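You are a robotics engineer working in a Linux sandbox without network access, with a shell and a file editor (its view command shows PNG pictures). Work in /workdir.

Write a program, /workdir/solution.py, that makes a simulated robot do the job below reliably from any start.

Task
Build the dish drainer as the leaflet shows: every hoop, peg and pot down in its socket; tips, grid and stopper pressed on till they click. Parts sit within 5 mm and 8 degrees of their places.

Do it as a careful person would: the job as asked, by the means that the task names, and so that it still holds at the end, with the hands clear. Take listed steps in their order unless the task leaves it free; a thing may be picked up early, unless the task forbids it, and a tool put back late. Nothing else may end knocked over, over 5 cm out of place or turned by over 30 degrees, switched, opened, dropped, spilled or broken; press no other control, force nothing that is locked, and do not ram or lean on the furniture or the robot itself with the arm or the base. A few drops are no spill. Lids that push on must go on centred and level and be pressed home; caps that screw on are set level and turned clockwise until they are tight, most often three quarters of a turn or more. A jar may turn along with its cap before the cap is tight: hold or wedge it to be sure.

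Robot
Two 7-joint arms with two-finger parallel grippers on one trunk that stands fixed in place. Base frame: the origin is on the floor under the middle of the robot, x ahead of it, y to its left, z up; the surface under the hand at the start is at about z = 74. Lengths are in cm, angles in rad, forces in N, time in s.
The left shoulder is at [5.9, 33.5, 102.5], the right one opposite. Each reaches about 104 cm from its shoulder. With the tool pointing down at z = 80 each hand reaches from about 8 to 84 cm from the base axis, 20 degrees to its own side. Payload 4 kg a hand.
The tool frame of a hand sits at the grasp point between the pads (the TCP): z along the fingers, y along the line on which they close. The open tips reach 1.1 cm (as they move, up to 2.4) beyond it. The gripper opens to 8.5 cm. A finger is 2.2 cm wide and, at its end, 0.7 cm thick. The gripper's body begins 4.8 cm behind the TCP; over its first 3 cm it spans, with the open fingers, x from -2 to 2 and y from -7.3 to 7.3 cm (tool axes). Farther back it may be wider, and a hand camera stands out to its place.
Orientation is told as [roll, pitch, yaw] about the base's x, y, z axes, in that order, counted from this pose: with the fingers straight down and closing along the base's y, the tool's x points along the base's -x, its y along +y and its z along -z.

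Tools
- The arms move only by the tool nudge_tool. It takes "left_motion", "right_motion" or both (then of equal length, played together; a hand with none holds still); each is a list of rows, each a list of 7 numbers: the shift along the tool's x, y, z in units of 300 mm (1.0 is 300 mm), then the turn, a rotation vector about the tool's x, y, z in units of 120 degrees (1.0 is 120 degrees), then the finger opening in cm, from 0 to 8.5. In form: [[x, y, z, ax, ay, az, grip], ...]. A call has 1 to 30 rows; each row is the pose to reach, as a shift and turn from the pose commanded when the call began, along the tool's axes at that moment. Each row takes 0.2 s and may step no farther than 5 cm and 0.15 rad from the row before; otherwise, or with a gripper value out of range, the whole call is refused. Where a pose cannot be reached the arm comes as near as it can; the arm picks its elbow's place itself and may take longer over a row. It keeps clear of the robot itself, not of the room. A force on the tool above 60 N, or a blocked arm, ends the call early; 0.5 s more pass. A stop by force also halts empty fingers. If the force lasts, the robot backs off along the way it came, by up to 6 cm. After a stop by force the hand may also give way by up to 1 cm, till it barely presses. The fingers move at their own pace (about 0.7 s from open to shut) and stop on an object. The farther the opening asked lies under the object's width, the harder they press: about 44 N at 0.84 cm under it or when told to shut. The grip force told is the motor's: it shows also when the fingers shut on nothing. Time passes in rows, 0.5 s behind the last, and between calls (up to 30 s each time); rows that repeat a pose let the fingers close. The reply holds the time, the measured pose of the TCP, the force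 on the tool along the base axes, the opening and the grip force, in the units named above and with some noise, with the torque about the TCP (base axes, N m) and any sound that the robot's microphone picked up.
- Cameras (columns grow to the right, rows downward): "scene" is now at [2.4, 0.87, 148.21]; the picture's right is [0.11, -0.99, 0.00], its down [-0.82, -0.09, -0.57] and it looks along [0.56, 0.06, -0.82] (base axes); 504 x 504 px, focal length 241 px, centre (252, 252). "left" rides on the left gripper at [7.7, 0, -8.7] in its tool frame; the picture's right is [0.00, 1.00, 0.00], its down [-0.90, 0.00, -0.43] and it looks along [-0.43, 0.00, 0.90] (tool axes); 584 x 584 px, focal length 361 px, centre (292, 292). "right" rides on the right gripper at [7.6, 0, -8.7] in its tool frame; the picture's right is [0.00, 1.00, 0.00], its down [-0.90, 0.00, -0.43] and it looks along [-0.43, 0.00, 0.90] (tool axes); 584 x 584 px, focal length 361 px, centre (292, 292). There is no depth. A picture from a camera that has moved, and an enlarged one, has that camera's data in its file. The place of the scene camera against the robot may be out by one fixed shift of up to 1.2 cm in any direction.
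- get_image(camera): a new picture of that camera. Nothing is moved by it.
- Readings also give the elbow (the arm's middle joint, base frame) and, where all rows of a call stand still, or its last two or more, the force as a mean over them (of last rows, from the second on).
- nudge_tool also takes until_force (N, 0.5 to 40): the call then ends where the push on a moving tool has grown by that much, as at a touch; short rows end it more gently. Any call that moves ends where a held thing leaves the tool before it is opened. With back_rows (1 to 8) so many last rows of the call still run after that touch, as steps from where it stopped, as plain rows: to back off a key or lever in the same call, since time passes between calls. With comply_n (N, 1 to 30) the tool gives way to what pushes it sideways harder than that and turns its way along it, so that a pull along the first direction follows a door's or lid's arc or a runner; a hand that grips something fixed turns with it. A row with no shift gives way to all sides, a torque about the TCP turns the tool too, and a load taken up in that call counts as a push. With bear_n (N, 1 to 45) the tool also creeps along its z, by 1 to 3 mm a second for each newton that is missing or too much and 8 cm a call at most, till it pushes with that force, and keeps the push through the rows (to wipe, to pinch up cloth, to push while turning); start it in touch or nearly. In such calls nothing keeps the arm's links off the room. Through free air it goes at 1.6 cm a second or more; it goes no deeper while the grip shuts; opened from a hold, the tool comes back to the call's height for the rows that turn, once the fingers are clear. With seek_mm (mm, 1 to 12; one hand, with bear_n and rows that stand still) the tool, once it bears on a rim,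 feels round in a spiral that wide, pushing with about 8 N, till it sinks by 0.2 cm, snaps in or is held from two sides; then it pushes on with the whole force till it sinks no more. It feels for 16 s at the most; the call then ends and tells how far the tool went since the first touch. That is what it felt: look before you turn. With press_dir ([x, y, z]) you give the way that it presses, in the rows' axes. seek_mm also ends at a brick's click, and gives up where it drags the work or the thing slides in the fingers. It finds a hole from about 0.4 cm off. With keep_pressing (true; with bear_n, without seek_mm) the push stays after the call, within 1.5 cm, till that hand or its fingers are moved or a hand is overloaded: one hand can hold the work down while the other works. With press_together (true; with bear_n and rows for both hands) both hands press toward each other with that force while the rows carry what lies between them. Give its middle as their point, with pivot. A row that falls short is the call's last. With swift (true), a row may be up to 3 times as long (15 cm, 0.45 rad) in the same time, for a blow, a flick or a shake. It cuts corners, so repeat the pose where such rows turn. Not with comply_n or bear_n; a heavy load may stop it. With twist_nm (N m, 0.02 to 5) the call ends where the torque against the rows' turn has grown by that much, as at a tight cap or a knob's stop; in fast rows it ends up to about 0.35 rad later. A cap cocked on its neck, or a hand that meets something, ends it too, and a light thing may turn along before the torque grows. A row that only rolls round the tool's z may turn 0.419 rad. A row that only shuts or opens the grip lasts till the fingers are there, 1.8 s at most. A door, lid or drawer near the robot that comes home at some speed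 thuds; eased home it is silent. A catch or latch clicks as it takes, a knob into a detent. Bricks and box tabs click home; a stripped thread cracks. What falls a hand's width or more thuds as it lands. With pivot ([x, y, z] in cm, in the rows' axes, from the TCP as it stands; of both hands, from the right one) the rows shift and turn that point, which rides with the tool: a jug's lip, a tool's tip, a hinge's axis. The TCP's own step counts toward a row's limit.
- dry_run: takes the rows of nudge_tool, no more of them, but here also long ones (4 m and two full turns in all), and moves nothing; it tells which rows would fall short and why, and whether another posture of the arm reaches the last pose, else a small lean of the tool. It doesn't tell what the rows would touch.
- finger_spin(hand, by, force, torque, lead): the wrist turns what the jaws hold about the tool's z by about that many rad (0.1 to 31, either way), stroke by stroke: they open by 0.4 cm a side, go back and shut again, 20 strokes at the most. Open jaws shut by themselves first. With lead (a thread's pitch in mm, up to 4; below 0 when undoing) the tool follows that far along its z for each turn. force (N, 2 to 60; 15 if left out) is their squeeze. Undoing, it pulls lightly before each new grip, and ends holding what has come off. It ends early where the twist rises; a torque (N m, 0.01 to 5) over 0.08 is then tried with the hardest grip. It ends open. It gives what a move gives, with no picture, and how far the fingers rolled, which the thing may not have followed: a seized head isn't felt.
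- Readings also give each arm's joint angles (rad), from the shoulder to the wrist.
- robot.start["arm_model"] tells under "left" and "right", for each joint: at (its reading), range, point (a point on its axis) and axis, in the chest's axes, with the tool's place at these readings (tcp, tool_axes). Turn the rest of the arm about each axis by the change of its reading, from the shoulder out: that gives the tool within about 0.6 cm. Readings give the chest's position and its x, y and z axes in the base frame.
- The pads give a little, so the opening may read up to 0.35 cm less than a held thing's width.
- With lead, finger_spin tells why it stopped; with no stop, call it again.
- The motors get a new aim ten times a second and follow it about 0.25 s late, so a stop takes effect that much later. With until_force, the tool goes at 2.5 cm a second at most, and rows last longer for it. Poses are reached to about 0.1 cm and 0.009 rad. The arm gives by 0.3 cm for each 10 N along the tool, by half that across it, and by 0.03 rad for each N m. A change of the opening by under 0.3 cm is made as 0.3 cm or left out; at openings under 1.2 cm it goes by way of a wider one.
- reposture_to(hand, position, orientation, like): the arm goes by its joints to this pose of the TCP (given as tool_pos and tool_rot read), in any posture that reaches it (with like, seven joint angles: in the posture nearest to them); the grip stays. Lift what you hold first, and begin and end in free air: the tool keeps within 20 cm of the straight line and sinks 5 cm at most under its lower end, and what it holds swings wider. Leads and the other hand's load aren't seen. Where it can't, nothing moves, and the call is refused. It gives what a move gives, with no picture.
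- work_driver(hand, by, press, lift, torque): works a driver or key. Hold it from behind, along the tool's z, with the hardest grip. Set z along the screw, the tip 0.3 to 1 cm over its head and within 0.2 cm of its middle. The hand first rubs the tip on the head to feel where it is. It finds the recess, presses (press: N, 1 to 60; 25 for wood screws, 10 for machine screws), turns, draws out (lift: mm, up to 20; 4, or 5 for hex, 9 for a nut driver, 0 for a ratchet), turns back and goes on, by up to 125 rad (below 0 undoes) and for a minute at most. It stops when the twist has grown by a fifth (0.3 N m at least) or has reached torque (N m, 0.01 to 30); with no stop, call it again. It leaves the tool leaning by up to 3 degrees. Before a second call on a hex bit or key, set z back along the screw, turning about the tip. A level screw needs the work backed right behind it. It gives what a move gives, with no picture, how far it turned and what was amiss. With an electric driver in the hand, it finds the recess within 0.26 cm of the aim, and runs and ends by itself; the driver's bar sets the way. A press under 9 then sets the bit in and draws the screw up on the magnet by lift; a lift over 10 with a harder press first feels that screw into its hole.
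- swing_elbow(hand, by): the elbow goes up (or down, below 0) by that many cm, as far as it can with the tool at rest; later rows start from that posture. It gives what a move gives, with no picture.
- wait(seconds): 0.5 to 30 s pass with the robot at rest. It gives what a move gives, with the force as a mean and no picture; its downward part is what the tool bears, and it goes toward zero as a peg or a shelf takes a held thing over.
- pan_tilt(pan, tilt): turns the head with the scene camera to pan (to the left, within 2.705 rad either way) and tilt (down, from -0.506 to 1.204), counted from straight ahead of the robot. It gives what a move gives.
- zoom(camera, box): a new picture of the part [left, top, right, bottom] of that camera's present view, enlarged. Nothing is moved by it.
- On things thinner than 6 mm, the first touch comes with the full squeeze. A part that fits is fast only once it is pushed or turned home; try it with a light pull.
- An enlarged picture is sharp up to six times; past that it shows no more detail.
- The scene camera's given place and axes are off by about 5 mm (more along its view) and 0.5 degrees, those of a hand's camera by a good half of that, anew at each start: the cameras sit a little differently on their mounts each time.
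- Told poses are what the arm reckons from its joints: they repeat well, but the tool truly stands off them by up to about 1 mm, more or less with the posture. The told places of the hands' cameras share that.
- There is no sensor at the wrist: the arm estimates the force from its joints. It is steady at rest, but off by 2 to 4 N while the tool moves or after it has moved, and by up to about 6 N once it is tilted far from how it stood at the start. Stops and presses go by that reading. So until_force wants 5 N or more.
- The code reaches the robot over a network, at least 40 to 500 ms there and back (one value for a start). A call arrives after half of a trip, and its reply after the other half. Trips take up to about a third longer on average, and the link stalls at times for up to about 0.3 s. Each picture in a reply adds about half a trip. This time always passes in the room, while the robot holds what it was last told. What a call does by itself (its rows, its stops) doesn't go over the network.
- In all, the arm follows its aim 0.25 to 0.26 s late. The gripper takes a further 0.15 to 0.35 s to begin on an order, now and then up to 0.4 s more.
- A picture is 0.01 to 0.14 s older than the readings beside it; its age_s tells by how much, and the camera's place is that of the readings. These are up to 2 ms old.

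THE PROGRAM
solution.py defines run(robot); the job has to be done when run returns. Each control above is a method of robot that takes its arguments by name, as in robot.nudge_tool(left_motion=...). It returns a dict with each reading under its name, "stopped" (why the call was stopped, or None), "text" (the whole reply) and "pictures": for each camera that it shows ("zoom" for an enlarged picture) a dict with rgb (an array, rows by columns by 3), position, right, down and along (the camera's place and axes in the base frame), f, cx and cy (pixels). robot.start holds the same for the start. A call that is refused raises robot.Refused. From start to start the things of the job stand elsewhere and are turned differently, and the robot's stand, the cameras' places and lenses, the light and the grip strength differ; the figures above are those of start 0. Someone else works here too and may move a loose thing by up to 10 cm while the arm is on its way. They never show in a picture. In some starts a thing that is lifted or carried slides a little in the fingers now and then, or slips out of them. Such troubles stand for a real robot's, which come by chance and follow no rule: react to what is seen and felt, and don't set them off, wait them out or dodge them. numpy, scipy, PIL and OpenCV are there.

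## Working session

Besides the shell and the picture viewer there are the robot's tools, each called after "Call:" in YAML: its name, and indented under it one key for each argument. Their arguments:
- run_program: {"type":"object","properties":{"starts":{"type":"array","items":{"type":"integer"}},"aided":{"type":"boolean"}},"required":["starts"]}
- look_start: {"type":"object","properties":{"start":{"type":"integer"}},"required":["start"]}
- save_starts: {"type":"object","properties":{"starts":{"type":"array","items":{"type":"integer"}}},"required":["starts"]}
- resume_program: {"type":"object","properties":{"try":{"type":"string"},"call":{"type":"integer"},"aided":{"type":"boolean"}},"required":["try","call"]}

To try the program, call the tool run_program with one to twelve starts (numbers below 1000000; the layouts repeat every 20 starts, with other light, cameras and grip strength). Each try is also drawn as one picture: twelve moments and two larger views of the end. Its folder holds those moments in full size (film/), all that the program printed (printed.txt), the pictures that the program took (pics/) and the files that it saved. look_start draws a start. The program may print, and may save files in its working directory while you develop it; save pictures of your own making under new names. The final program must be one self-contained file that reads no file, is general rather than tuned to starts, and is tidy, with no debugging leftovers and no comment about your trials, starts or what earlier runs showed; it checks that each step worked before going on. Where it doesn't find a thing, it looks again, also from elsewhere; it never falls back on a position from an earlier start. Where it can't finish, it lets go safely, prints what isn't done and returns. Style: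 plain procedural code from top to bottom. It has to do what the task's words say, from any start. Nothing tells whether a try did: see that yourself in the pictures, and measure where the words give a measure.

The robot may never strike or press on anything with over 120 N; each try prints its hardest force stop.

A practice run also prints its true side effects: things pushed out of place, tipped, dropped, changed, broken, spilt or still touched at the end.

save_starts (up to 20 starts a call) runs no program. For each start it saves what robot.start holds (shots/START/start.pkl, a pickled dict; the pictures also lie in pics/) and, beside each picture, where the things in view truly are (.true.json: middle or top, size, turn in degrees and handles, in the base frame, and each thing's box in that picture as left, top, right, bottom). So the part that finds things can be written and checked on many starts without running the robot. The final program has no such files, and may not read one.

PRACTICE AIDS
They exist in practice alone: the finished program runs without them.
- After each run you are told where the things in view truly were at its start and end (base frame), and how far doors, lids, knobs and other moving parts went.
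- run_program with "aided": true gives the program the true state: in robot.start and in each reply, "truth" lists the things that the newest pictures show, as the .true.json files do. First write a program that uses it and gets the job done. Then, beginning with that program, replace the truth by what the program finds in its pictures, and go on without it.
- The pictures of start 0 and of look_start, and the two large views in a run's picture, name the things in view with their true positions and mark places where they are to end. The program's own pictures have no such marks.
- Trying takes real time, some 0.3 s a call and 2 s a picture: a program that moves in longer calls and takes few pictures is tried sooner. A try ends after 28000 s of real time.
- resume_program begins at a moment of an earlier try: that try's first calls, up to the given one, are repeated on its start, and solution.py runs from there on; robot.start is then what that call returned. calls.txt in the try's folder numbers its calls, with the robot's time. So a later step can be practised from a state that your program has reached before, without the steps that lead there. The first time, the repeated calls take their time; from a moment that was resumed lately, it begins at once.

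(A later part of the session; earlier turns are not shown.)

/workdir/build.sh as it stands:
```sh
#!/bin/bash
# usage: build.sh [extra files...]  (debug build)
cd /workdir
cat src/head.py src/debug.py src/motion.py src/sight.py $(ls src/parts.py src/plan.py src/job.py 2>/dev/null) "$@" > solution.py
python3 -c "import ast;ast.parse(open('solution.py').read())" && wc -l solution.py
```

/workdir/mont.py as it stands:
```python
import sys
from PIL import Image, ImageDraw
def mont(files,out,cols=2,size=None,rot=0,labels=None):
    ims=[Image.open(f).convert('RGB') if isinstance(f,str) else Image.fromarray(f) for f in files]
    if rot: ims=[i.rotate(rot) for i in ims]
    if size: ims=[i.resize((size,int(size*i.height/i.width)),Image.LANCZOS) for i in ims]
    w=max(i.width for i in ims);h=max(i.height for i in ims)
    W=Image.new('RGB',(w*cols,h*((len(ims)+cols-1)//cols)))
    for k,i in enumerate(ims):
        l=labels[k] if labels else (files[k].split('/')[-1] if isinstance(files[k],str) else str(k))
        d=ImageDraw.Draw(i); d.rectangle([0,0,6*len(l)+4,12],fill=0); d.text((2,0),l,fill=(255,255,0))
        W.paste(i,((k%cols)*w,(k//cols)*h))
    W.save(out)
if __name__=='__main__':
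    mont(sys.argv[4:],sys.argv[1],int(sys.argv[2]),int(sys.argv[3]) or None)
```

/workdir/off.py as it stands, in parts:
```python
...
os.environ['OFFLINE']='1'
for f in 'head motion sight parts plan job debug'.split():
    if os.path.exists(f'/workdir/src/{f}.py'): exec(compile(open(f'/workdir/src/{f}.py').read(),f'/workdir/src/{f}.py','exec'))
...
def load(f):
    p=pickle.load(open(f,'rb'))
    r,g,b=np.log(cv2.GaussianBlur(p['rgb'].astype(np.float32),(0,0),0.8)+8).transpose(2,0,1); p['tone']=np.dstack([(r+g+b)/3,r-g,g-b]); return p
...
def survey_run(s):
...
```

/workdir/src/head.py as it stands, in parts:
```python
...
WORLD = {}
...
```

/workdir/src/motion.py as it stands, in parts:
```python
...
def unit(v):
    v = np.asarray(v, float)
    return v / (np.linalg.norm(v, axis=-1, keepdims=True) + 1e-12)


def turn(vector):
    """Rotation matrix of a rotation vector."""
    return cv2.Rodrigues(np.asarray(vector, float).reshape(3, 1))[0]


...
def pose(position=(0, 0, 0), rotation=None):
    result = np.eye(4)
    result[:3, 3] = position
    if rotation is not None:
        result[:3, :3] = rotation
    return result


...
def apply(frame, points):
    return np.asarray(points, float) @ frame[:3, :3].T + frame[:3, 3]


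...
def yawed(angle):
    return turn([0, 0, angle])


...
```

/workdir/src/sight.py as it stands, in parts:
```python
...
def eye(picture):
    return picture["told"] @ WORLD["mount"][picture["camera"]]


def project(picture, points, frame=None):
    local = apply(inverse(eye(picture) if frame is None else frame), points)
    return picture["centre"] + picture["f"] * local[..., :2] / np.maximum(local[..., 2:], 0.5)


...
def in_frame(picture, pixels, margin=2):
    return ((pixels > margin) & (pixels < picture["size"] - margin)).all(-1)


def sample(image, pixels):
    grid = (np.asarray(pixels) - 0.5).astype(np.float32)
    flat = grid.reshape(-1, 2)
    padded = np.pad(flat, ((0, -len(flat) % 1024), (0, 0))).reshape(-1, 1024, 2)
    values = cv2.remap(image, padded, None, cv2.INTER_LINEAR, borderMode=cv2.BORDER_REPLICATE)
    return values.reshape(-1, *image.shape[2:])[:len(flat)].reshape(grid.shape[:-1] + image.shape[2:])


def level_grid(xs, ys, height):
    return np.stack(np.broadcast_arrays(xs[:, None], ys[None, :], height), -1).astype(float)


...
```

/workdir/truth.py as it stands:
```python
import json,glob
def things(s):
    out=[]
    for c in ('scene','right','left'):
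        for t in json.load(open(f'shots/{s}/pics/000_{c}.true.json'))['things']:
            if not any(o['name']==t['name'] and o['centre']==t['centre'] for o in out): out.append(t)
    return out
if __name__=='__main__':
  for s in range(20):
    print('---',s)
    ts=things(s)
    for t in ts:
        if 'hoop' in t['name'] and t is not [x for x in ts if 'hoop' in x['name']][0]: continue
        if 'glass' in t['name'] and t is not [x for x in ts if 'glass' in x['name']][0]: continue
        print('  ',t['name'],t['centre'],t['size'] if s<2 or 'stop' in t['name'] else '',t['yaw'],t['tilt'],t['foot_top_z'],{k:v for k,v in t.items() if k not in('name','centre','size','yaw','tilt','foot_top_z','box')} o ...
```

View /workdir/v/a.png

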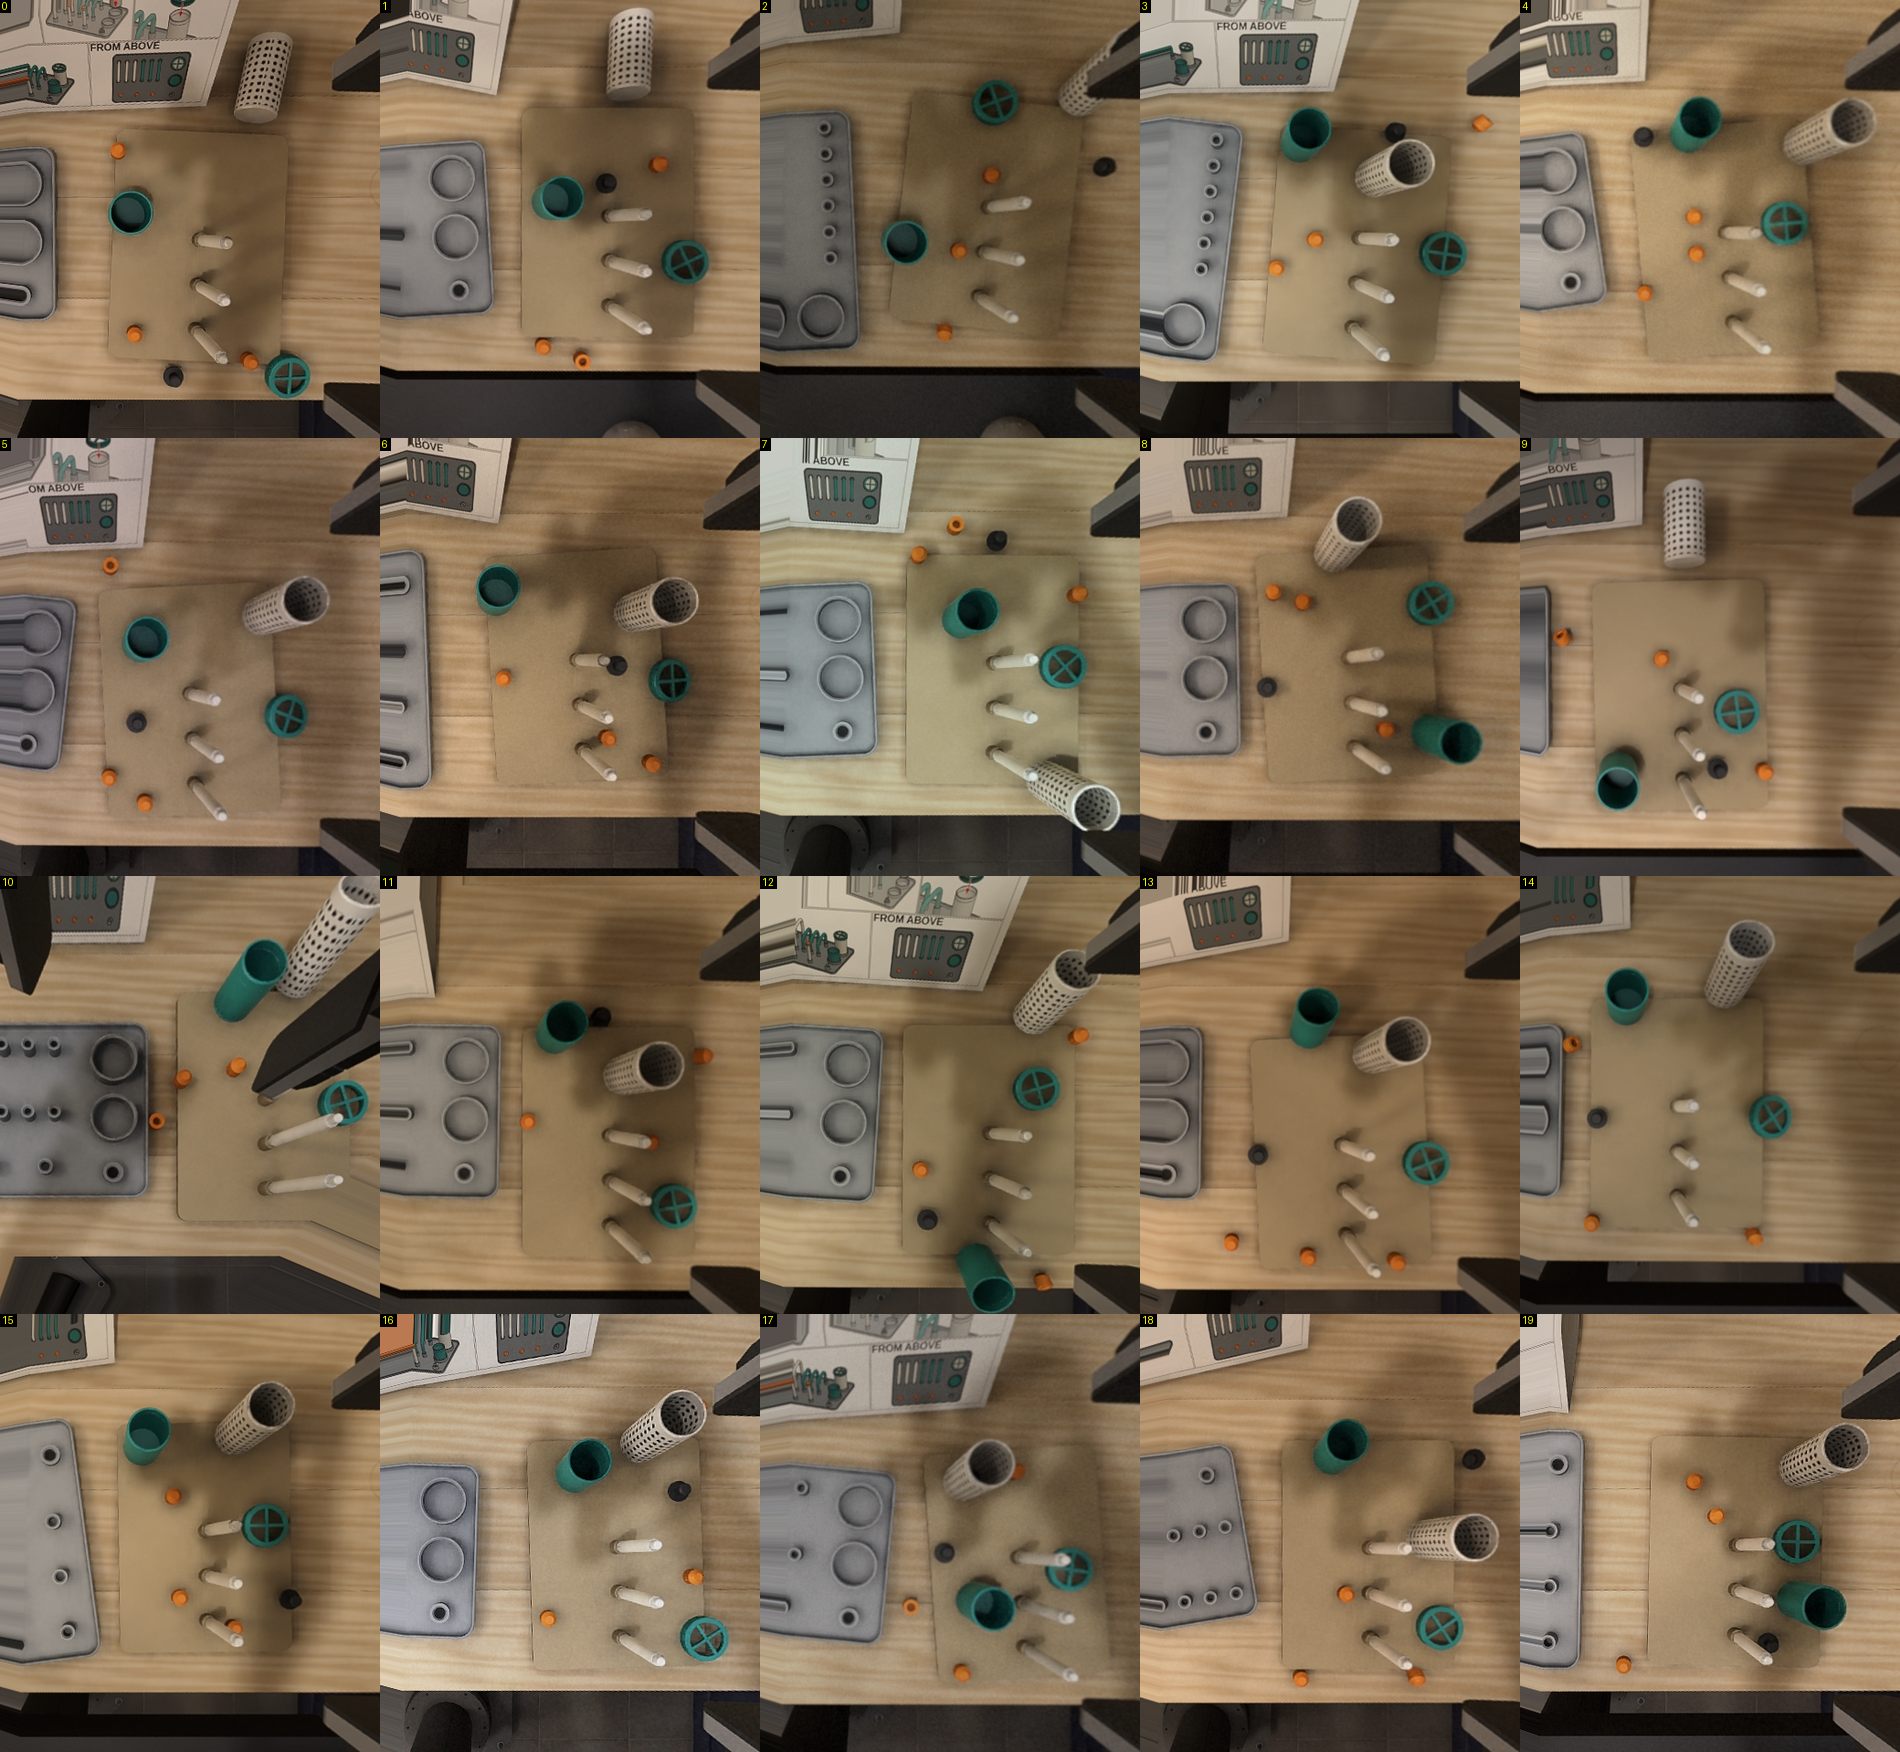

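```bash
cd /workdir; grep -n -A12 'cal_right0' runs/008_start30/log.txt | grep '^[0-9]*- \.' | cut -c1-260; grep -c 'short\|blocked' runs/00[789]*/log.txt | grep -v ':0'; python3 - <<'E'
exec(open('off.py').read())
ims=[];labs=[]
from scipy import ndimage
for s in range(20):
    P,T=survey_run(s); c=WORLD['base'][:3,3]
    xs=c[0]+np.arange(26,-24,-0.2); ys=np.arange(0,-50,-0.2); G=level_grid(xs,ys,75.8)
    acc=[]
    for n in ('over_right0','over_right1','over_right2','scene'):
        p=load(P[n][0]); px=project(p,G); t=sample(p['tone'],px)[...,0]; t=t-np.median(t); acc.append(np.where(in_frame(p,px),t,np.nan))
    d=np.nan_to_num(np.nanmedian(acc,0)); k=cv2.blur(d,(9,9))-cv2.blur(cv2.medianBlur(d.astype(np.float32),5),(25,25)); k[-12:]=0
    for t in T:
        if 'pot' in t['name'] or 'grid' in t['name']: k[np.linalg.norm(G[...,:2]-t['centre'][:2],axis=-1)<3.8]=0
    i,j=np.unravel_index(k.argmin(),k.shape); X=G[i,j]
    best=None
    for n in ('scene_near','scene_far'):
        p=load(P[n][0]); u=project(p,X)
        if in_frame(p,u,25): best=(p,u)
    for p,u in (best or (p,u),(lambda q:(q,project(q,X)))(load(P['over_right0'][0]))):
        r=int(2.6*p['f']/np.linalg.norm(eye(p)[:3,3]-X)); ims.append(cv2.resize(cv2.getRectSubPix(p['rgb'],(2*r,2*r),tuple(map(float,u))),(150,150),interpolation=cv2.INTER_CUBIC)); labs.append(f'{s} {X[0]:.0f},{X[1]:.0f}')
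mont([np.clip(255*(i/255)**0.6,0,255).astype(np.uint8) for i in ims],'v/a.png',10,labels=labs)
E
```

```text
33- . 47.4 r [ 45.7  -10.35 104.37] e [ -7.36 -13.47   0.76] [  -1.   -3. 1219.] F [-0.8, -0.3, 0.1] op 8.53 q [ 1.22  1.09  2.05  1.45 -1.1   2.05 -3.06]   ['right hand out of reach, approached as far as the arm can: r']
36- . 49.0 r [ 45.7  -10.45 104.37] e [-10.48 -11.18   0.76] [ -14.   -6. 2510.] F [-1.1, -0.1, -0.6] op 8.53 q [ 1.23  1.09  2.05  1.46 -1.1   2.04 -3.07]   ['right hand out of reach, approached as far as the arm can: r']
39- . 50.7 r [ 45.71 -10.57 104.37] e [-12.73  13.01  -6.89] [ -14.   -6. 2509.] F [-0.7, -0.1, -0.9] op 8.53 q [ 1.23  1.09  2.05  1.46 -1.1   2.04 -3.06]   ['right hand out of reach, approached as far as the arm can: r']
41- . 52.4 r [ 45.74 -10.78 104.31] e [-7.39  8.65 -6.95] [   2.  -17. 1200.] F [0.2, -0.4, -0.5] op 8.53 q [ 1.22  1.09  2.05  1.47 -1.1   2.04 -3.06]   ['right hand out of reach, approached as far as the arm can: r']
43- . 54.8 r [ 47.67 -23.33 111.3 ] e [-0.03  0.1   0.04] [-2.  1.  3.] F [0.3, -0.7, 0.8] op 8.53 q [ 1.03  0.8   1.87  1.35 -0.82  1.94 -2.86]   
```

View /workdir/v/a.png

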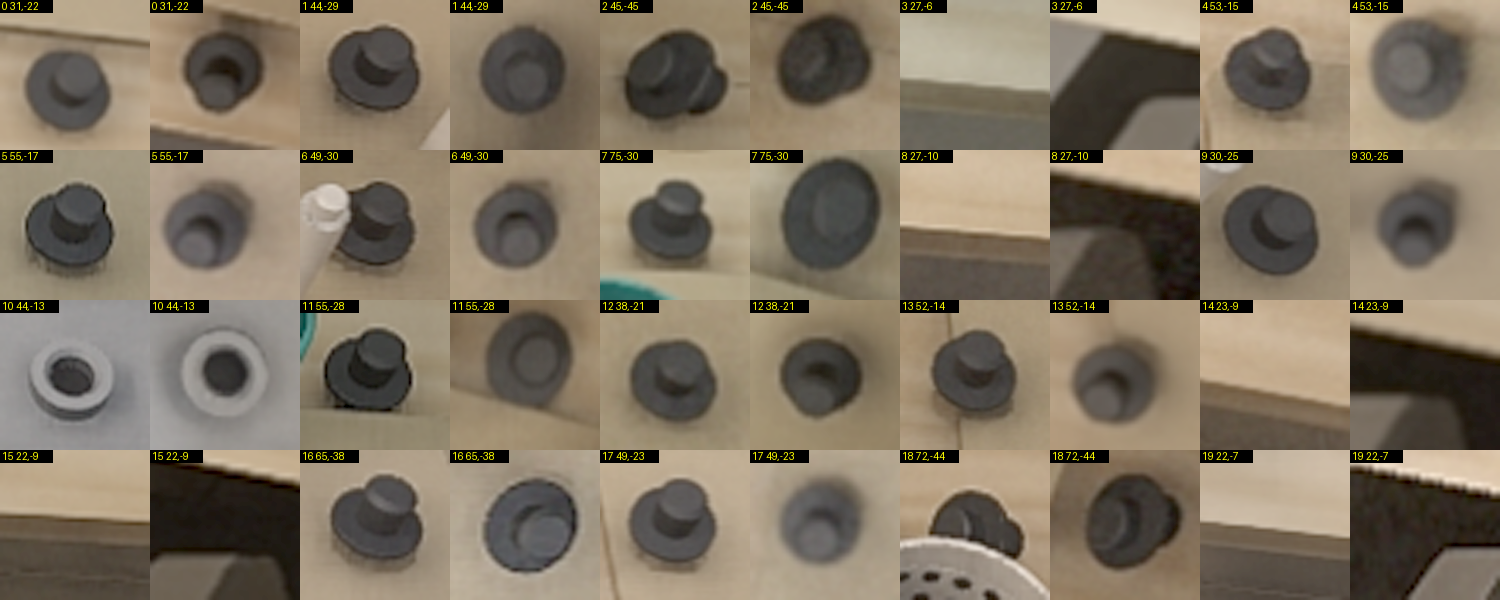

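```bash
cd /workdir; for r in 008_start30 007_start21; do grep '^ \. [0-9.]* r' runs/$r/log.txt | head -10 | sed 's/ e \[.*\] F.* q / q /' | cut -c1-100; done; grep '^ \. [0-9.]* l' runs/008_start30/log.txt | sed 's/ e \[.*\] F.* q / q /' | cut -c1-100;  grep -c 'out of reach' runs/00[789]*/log.txt | grep -v ':0' | tr '\n' ' '; grep -h 'out of reach' runs/00[789]*/log.txt | sed 's/ F.* q / q /' | cut -c1-130 | head -12
```

```text
 . 7.2 r [ 29.95 -52.01 108.01] q [ 1.05  0.16  1.96  1.79 -0.15  1.41 -2.91]   
 . 45.6 r [ 45.71 -10.31 104.39] q [ 1.22  1.09  2.05  1.44 -1.1   2.05 -3.06]   ['right hand out of
 . 47.4 r [ 45.7  -10.35 104.37] q [ 1.22  1.09  2.05  1.45 -1.1   2.05 -3.06]   ['right hand out of
 . 49.0 r [ 45.7  -10.45 104.37] q [ 1.23  1.09  2.05  1.46 -1.1   2.04 -3.07]   ['right hand out of
 . 50.7 r [ 45.71 -10.57 104.37] q [ 1.23  1.09  2.05  1.46 -1.1   2.04 -3.06]   ['right hand out of
 . 52.4 r [ 45.74 -10.78 104.31] q [ 1.22  1.09  2.05  1.47 -1.1   2.04 -3.06]   ['right hand out of
 . 54.8 r [ 47.67 -23.33 111.3 ] q [ 1.03  0.8   1.87  1.35 -0.82  1.94 -2.86]   
 . 57.6 r [ 44.87 -29.26 107.01] q [ 0.9   1.02  2.15  1.59 -0.93  2.05 -3.06]   ['right hand out of
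 . 59.7 r [ 43.31 -35.54 101.82] q [ 0.86  0.94  1.98  1.77 -0.85  1.77 -2.63]   
 . 62.0 r [ 54.87 -45.87  97.04] q [ 0.44  1.04  1.69  1.43 -1.06  1.74 -2.67]   
 . 6.0 r [ 29.91 -51.97 108.02] q [-1.96  0.39 -1.72  1.73  0.39  1.48  2.63]   
 . 39.7 r [ 34.85   5.22 103.55] q [-1.83 -0.5  -2.42  1.34 -0.32  1.43  2.24]   
 . 43.1 r [ 38.04   7.83 103.64] q [-1.79 -0.67 -2.15  1.18 -0.54  1.56  1.07]   
 . 46.6 r [ 41.49   5.31 103.64] q [-1.8  -0.78 -1.88  1.16 -0.74  1.66 -0.03]   
 . 49.6 r [ 43.65 -23.48 111.34] q [-2.04 -0.44 -1.73  1.42 -0.43  1.64  0.5 ]   
 . 53.0 r [ 38.11 -19.23 111.28] q [-1.87 -0.19 -2.02  1.53 -0.16  1.52  1.39]   
 . 56.4 r [ 32.54 -23.46 111.25] q [-1.78  0.09 -2.16  1.7   0.07  1.5   2.46]   
 . 60.2 r [ 26.65 -30.96 101.83] q [-2.14  0.27 -2.39  2.12  0.19  1.23  1.11]   
 . 63.2 r [ 28.19 -30.44 101.87] q [-1.78  0.3  -2.14  2.08  0.27  1.24  2.08]   
 . 65.2 r [ 34.19 -40.77  97.  ] q [-1.44  0.39 -1.49  2.04  0.43  1.11  2.29]   
 . 4.4 l [ 30.12  52.   107.96] q [-1.86  0.53 -1.81  1.73  0.51  1.56  2.45]   
 . 14.8 l [ 49.79  -1.08 103.78] q [ 0.26  0.78 -0.99  1.01  0.63  1.62  1.79]   
 . 18.5 l [ 53.13  -3.59 103.67] q [ 0.42  0.82 -0.7   0.79  0.49  1.66  0.65]   
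 . 22.1 l [ 56.45  -0.96 103.68] q [ 0.44  0.81 -0.46  0.71  0.33  1.66 -0.49]   
 . 26.3 l [ 58.6   39.45 111.37] q [-0.34  0.58 -0.48  0.9   0.27  1.71  0.21]   
 . 30.6 l [ 53.21  35.19 111.35] q [-0.5   0.5  -0.82  1.14  0.36  1.65  1.31]   
 . 34.2 l [ 47.48  39.33 111.32] q [-0.88  0.48 -1.22  1.33  0.45  1.62  2.57]   
 . 36.5 l [ 47.14  37.16 101.26] q [-0.8   0.47 -1.04  1.61  0.41  1.31  2.04]   
 . 39.2 l [62.14 22.14 99.54] q [-0.16  0.81 -0.85  1.03  0.58  1.52  1.8 ]   
 . 42.7 l [ 30.01  51.95 107.98] q [-1.94  0.07 -1.31  1.73  0.07  1.39  3.05]   
runs/008_start24/log.txt:1 runs/008_start25/log.txt:5 runs/008_start27/log.txt:3 runs/008_start29/log.txt:3 runs/008_start30/log.txt:14 runs/008_start31/log.txt:2 runs/008_start33/log.txt:3 runs/009_start36/log.txt:2 runs/009_start38/log.txt:1 runs/009_start39/log.txt:2  . 39.4 l [ 32.48  49.24 106.84] e [ 2.48 -2.76 -1.16] [ 6. -4. 16.] q [-3.01 -0.03 -2.37  1.77 -0.02  1.35  3.07]   ['left hand o
 . 47.6 r [ 57.51   8.41 103.66] e [-1.01 -2.27  0.09] [ -3.  -1. -11.] q [ 0.69  1.09  0.39  0.05 -0.38  2.    2.17]   ['right ha
 . 48.9 r [ 57.52   8.5  103.62] e [-4.2  -4.79  0.05] [  -2.   -1. 1272.] q [ 0.69  1.09  0.39  0.04 -0.38  2.    2.15]   ['right
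 . 54.3 r [ 57.87   8.49 103.48] e [-7.22 -2.41 -0.09] [  -1.   -9. 2437.] q [ 0.68  1.11  0.29  0.02 -0.3   2.01  2.01]   ['right
 . 100.3 r [ 73.52 -17.63  96.51] e [-2.67 -3.05  0.  ] [-3. -5.  2.] q [ 0.22  1.21 -0.09  0.04  0.09  1.89  1.22]   ['right hand
 . 101.7 r [ 73.66 -17.51  96.38] e [-4.07 -3.38 -0.13] [    2.    -9. -1028.] q [ 0.22  1.22 -0.09  0.02  0.09  1.9   1.29]   ['r
 . 76.0 r [ 73.97 -21.45  97.47] e [-1.2  -0.69  0.16] [ 2. -5. -2.] q [ 0.17  1.22 -1.04  0.02  1.03  1.91  2.35]   ['right hand 
 . 79.6 r [ 74.28 -22.45  97.13] e [-3.39  4.1   0.62] [-1. -5.  5.] q [ 0.15  1.22 -0.94  0.02  0.93  1.9   1.28]   ['right hand 
 . 80.5 r [ 74.41 -22.68  97.05] e [-4.86  3.18  0.54] [    4.    -8. -1018.] q [ 0.15  1.23 -0.94  0.02  0.93  1.9   1.36]   ['ri
 . 27.2 l [ 38.51  39.04 111.35] e [ 0.16 -0.37  0.06] [ 8. -2. 51.] q [-3.01 -0.05 -2.74  1.59 -0.01  1.5   3.06]   ['left hand o
 . 28.6 l [ 35.88  44.11 107.8 ] e [ 4.71 -9.96  6.5 ] [  15.   -3. -283.] q [-3.05 -0.03 -2.61  1.73 -0.01  1.38  3.06]   ['left 
 . 32.3 l [ 33.29  49.32 106.41] e [ 3.29 -2.68 -1.59] [ 9.  4. 29.] q [-3.04 -0.06 -2.4   1.76 -0.03  1.34  3.06]   ['left hand o
```

```bash
cd /workdir
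python3 - <<'E'
exec(open('off.py').read())
ims=[];labs=[]
for s in range(0,20,2):
    P,T=survey_run(s); ims.append(load(P['scene_leaflet'][0])['rgb']); labs.append(str(s))
for s,n in ((0,'cal_left1'),(3,'cal_right1'),(7,'over_right1'),(17,'cal_left2'),(12,'over_left1')):
    P,T=survey_run(s); ims.append(load(P[n][0])['rgb']); labs.append(str(s)+n)
mont(ims,'v/a.png',5,330,labels=labs)
E
```

```text
(no output)
```

View /workdir/v/a.png

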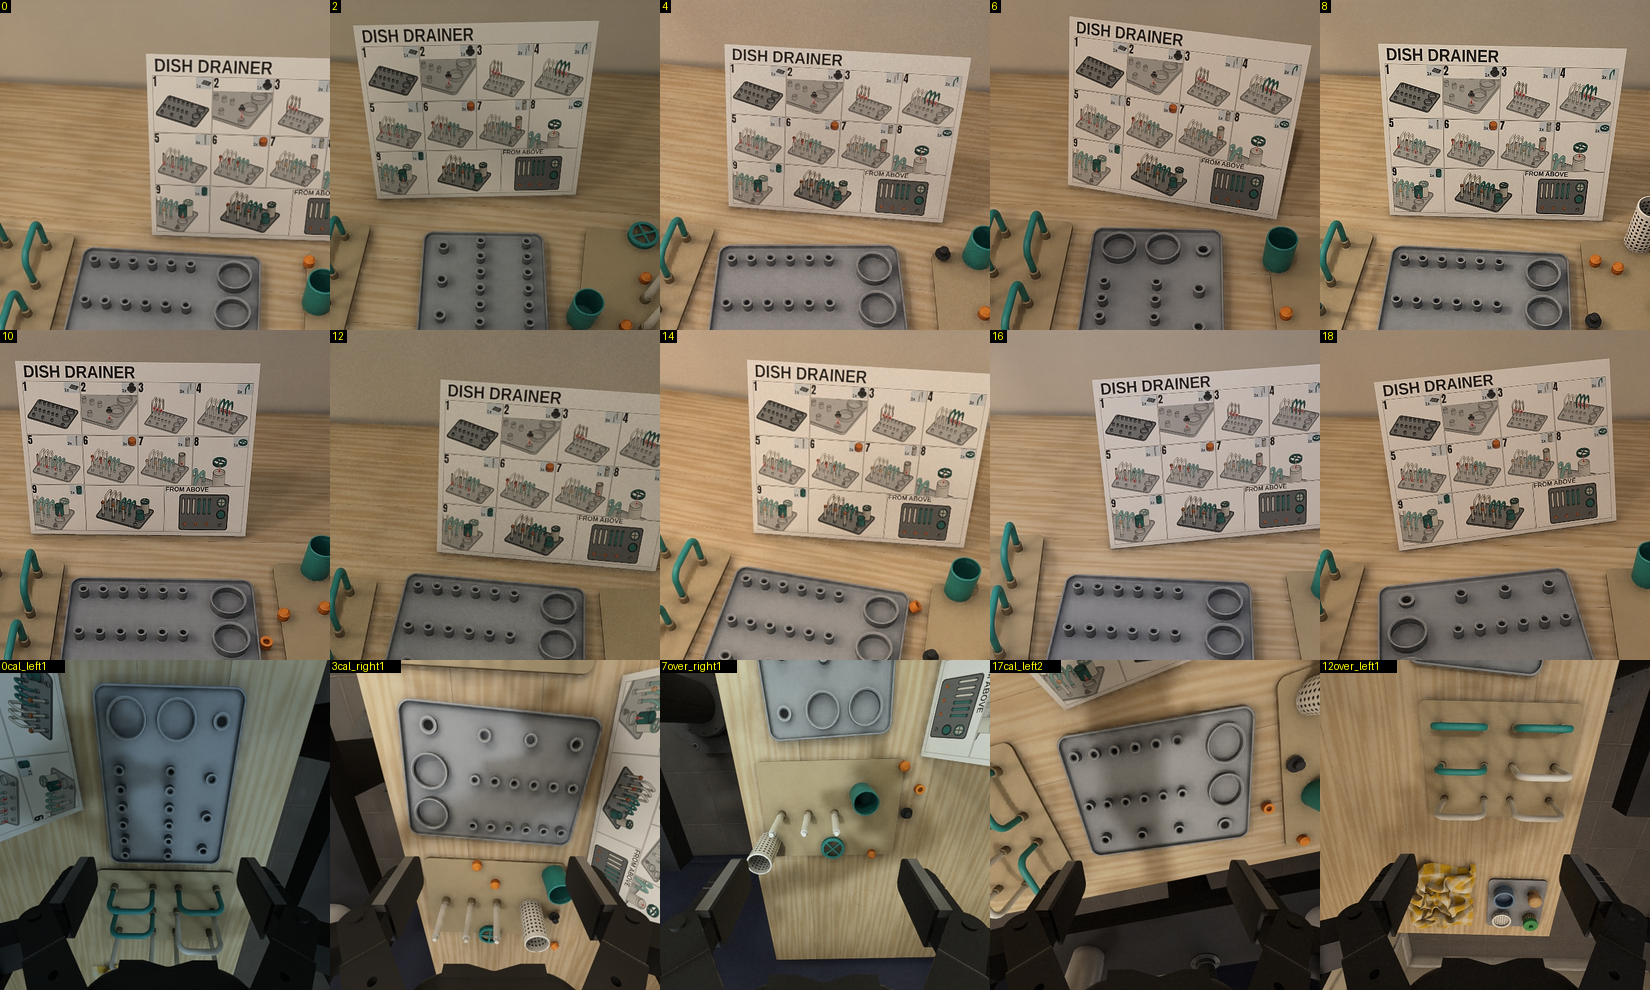

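```bash
cd /workdir; python3 - <<'E'
exec(open('off.py').read())
for s,c in ((10,[(15,32),(261,34),(246,206),(32,204)]),(2,[(23,25),(269,21),(246,194),(47,199)]),(6,[(80,16),(321,46),(287,219),(79,185)])):
    P,T=survey_run(s); p=load(P['scene_leaflet'][0]); u=np.array(c)*504/330
    def f(v):
        F=pose([v[0],v[1],74],yawed(v[2])@turn([0,v[3],0])); w,h=v[4:]
        return (project(p,apply(F,[[0,w/2,h],[0,-w/2,h],[0,-w/2,0],[0,w/2,0]]))-u).ravel()
    r=least_squares(f,[70,0,0,.4,42,30]); print(s,r.x,np.abs(r.fun).max(),WORLD['base'][:2,3])
ims=[]
for s,side in ((10,'left'),(8,'left'),(4,'right'),(11,'right')):
    P,T=survey_run(s); 
    ts=[t for t in T if ('hoop' if side=='left' else 'glass') in t['name']]; F=pose([*np.mean([t['centre'] for t in ts],0)[:2],74.8],yawed(np.radians(ts[0]['yaw']+90)))
    p=load(P['over_%s%d'%(side,1)][0]); g=np.arange(-25,25,.1); im=sample(p['rgb'],project(p,apply(F,level_grid(-g,-g,0)))).copy()
    for k in range(-20,25,5):
        cv2.line(im,(250-10*k,0),(250-10*k,500),(0,0,255) if k else (255,0,0),1); cv2.line(im,(0,250-10*k),(500,250-10*k),(0,0,255) if k else (255,0,0),1)
    ims.append(im)
mont(ims,'v/a.png',4)
E
```

```text
10 [76.99  2.9   0.01  0.51 42.26 30.15] 0.27871626640182967 [52.71 -1.68]
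2 [62.92  3.79  0.1   0.54 42.47 30.23] 0.6073200683063718 [36.34  1.  ]
6 [72.93  6.42 -0.16  0.51 42.19 30.21] 0.868728715504858 [48.08  7.44]
```

View /workdir/v/a.png

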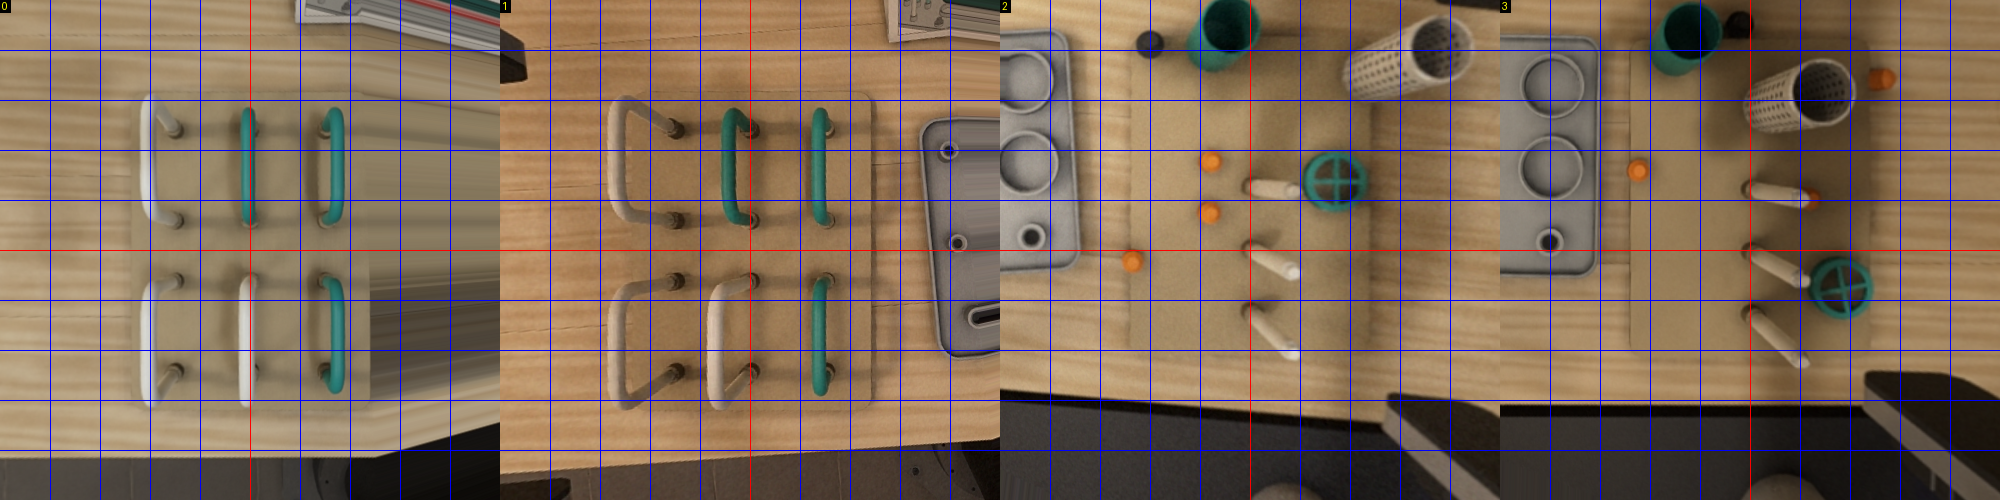

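```bash
cd /workdir
cat > src/shapes.py <<'E'


# ---------------------------------------------------------------- shapes
# A piece is a convex body of revolution: (frame, rings), each ring a height and a radius.
# A solid is an upright slab with rounded corners: (frame, half sizes of its core, corner radius).

def frame_along(origin, axis):
    """A frame with its z along the axis and its y level."""
    axis = unit(axis)
    return pose(origin, yawed(np.arctan2(axis[1], axis[0])) @ turn([0, np.arccos(np.clip(axis[2], -1, 1)), 0]))


def lathe(*rings):
    return np.eye(4), np.array(rings, float)


def rod(start, end, radius):
    length = np.linalg.norm(np.subtract(end, start))
    return frame_along(start, np.subtract(end, start)), np.array([[0, radius], [length, radius]])


def hoop_pieces(height):
    bend = [(2.5 + 2 * np.cos(a), height - 2.6 + 2 * np.sin(a)) for a in np.linspace(0, np.pi / 2, 4)]
    line = [(0, y, z) for y, z in [(4.5, 1.9)] + bend + [(-y, z) for y, z in bend[::-1]] + [(-4.5, 1.9)]]
    return ([rod((0, y, 0), (0, y, 1.9), 0.42) for y in (-4.5, 4.5)]
            + [rod(a, b, 0.6) for a, b in zip(line, line[1:])])


def piece_points(piece, count=32):
    frame, rings = piece
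    angles = np.arange(count) * 2 * np.pi / count
    return apply(frame, np.concatenate([np.c_[r * np.cos(angles), r * np.sin(angles), np.full(count, z)]
                                        for z, r in rings]))


def piece_solid(piece):
    frame, rings = piece
    low, high = rings[0, 0], rings[-1, 0]
    return frame @ pose([0, 0, (low + high) / 2]), np.array([0, 0, (high - low) / 2]), rings[:, 1].max()


def block(low, high, radius=0.0):
    low, high = np.minimum(low, high), np.maximum(low, high)
    return pose((low + high) / 2), (high - low) / 2 - [radius, radius, 0], radius


def placed(frame, solids):
    return [(frame @ own, half, radius) for own, half, radius in solids]


def packed(solids):
    frames, halves, radii = (np.array(column, np.float32) for column in zip(*solids))
    return frames[:, :3, :3], -np.einsum("ni,nij->nj", frames[:, :3, 3], frames[:, :3, :3]), halves, radii


def distances(pack, points):
    """Signed distance of each point (columns) from each solid (rows)."""
    rotations, shifts, halves, radii = pack
    beyond = np.abs(np.asarray(points, np.float32) @ rotations + shifts[:, None]) - halves[:, None]
    x, y, z = beyond[..., 0], beyond[..., 1], beyond[..., 2]
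    side = np.hypot(np.maximum(x, 0), np.maximum(y, 0)) + np.minimum(np.maximum(x, y), 0) - radii[:, None]
    return np.hypot(np.maximum(side, 0), np.maximum(z, 0)) + np.minimum(np.maximum(side, z), 0)


PIECES = {
    "stopper": [lathe((0, 0.72), (0.9, 0.72)), lathe((0.9, 1.4), (1.2, 1.4)), lathe((1.2, 0.8), (2.6, 0.8))],
    "tall hoop": hoop_pieces(11.6),
    "low hoop": hoop_pieces(8.3),
    "peg": [lathe((0, 0.52), (1.9, 0.52)), lathe((1.9, 0.75), (10.0, 0.75)), lathe((10.0, 0.48), (10.8, 0.48))],
    "tip": [lathe((0, 1.05), (1.25, 1.05), (1.8, 0.5))],
    "cutlery pot": [lathe((0, 2.5), (0.2, 2.65), (9.8, 2.65))],
    "grid": [lathe((0, 3.0), (1.2, 3.0))],
    "brush pot": [lathe((0, 2.5), (0.2, 2.65), (6.6, 2.65))],
}
E
sed -i "s/'head motion sight parts plan job debug'/'head motion shapes sight parts plan job debug'/" off.py; sed -i 's#src/motion.py src/sight.py#src/motion.py src/shapes.py src/sight.py#' build.sh
cat >> off.py <<'E'
NAMES={'drain stopper':'stopper','glass peg':'peg','peg tip':'tip','cutlery grid':'grid'}
def kind_of(t): return NAMES.get(t['name'],t['name'])
def true_pose(t):
    return pose([*t['centre'][:2],t['centre'][2]-t['size'][2]/2],yawed(np.radians(t['yaw'])))
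E
cat > t6.py <<'E'
exec(open('off.py').read())
S={}
for s in range(20):
    P,T=survey_run(s); B=WORLD['base']; ref={}; wood={}
    fl=apply(B,level_grid(np.arange(-14,8,1.),np.array([-4,-3,3,4,5.]),0.7).reshape(-1,3))
    wd=apply(B,np.r_[level_grid(np.arange(-14,14,1.),np.array([-13.5,13.5]),0).reshape(-1,3),level_grid(np.array([-18,18.]),np.arange(-10,10,1.),0).reshape(-1,3)])
    for cam,ns in (('scene',['scene_base']),('left',['cal_left0','cal_left1']),('right',['cal_right0','cal_right1'])):
        ps=[load(P[n][0]) for n in ns]
        ref[cam]=np.median(np.concatenate([sample(p['tone'],project(p,fl)) for p in ps]),0)
        wood[cam]=np.median(np.concatenate([sample(p['tone'],project(p,wd)) for p in ps]),0)-ref[cam]
        S.setdefault('ref',[]).append(ref[cam][None]); S.setdefault('wood0',[]).append(wood[cam][None])
    for n,fs in P.items():
        if n in('scene','scene_leaflet') or n.startswith('cal'): continue
        for f in fs[:2]:
            p=load(f); cam=p['camera']; tone=p['tone']-ref[cam]
            masks={}; allm=np.zeros(tone.shape[:2],np.uint8)
            for t in T:
                k=kind_of(t)
                if k not in PIECES or t['tilt']>1: continue
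                m=np.zeros(tone.shape[:2],np.uint8)
                for pc in PIECES[k]:
                    u=project(p,apply(true_pose(t),piece_points(pc)))
                    if np.abs(u).max()<3000: cv2.fillConvexPoly(m,cv2.convexHull(u.round().astype(np.int32)),1)
                masks[id(t)]=(k,m); allm+=m
            for k,m in masks.values():
                e=cv2.erode(m,np.ones((5,5)))&(allm==1); 
                if cam!='scene': e[330 if not n.startswith('close') else 584:]=0
                if e.sum()>30:
                    v=tone[e>0]; v=v[np.random.choice(len(v),60)]; S.setdefault(k,[]).append(np.c_[v,np.tile(wood[cam],(60,1))])
                    o=(cv2.dilate(m,np.ones((25,25)))>0)&(cv2.dilate(allm,np.ones((7,7)))==0)
                    if cam!='scene': o[330 if not n.startswith('close') else 584:]=0
                    if o.sum()>30: v=tone[o]; S.setdefault('around',[]).append(np.c_[v[np.random.choice(len(v),30)],np.tile(wood[cam],(30,1))])
S={k:np.concatenate(v) for k,v in S.items()}; pickle.dump(S,open('v/col.pkl','wb'))
for k,v in S.items(): print(k.ljust(12),*[np.percentile(v[:,i],[2,10,50,90,98]).round(2) for i in range(3)])
im=np.full((600,1500,3),255,np.uint8); col={'around':(150,120,60),'stopper':(0,0,0),'tall hoop':(255,0,255),'peg':(255,0,0),'cutlery pot':(0,0,255),'tip':(255,140,0),'low hoop':(0,160,140),'grid':(0,200,0),'brush pot':(0,90,90)}
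for k,c in col.items():
    v=S[k][np.random.choice(len(S[k]),2500)]
    for a,b in ((350+v[:,1]*200,400-v[:,2]*300),(1000+(v[:,1]+v[:,2])/(v[:,4]+v[:,5])*130,200-v[:,0]*170)):
        im[np.clip(b,0,599).astype(int),np.clip(a,0,1499).astype(int)]=c
im[400,:700]=200; im[:,350]=200; im[200,700:]=200; im[:,1000]=200; im[:,1130]=200
cv2.imwrite('v/a.png',cv2.erode(im,np.ones((2,2)))[...,::-1])
E
python3 t6.py
```

```text
ref          [4.51 4.62 4.76 4.93 5.01] [-0.07 -0.03  0.04  0.07  0.09] [-0.02 -0.    0.05  0.09  0.11]
wood0        [-0.11 -0.05  0.06  0.2   0.25] [0.12 0.13 0.14 0.15 0.16] [0.2  0.21 0.22 0.25 0.25]
low hoop     [-0.91 -0.75 -0.29 -0.    0.13] [-0.98 -0.93 -0.75 -0.31  0.16] [0.01 0.02 0.06 0.19 0.3 ]
around       [-0.94 -0.52 -0.09  0.19  0.31] [0.09 0.11 0.13 0.17 0.2 ] [0.18 0.21 0.25 0.29 0.33]
tall hoop    [-0.81 -0.18  0.33  0.62  0.72] [-0.01  0.    0.05  0.11  0.19] [-0.01  0.01  0.07  0.21  0.33]
peg          [-0.59 -0.24  0.11  0.42  0.61] [0.01 0.03 0.08 0.12 0.16] [0.01 0.04 0.12 0.22 0.29]
brush pot    [-2.31 -1.74 -0.87 -0.41 -0.17] [-1.17 -1.07 -0.7  -0.33 -0.12] [-0.04 -0.    0.07  0.16  0.21]
tip          [-1.09 -0.82 -0.34 -0.05  0.14] [0.34 0.47 0.55 0.63 0.67] [0.4  0.7  0.88 1.01 1.07]
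stopper      [-1.89 -1.58 -1.13 -0.69 -0.34] [-0.03 -0.01  0.02  0.08  0.14] [-0.07 -0.04  0.01  0.1   0.2 ]
grid         [-1.51 -1.18 -0.63 -0.25 -0.07] [-0.93 -0.85 -0.57  0.11  0.14] [0.   0.02 0.09 0.22 0.26]
cutlery pot  [-1.57 -1.03 -0.19  0.27  0.5 ] [0.01 0.03 0.07 0.1  0.14] [0.01 0.04 0.1  0.16 0.22]
```

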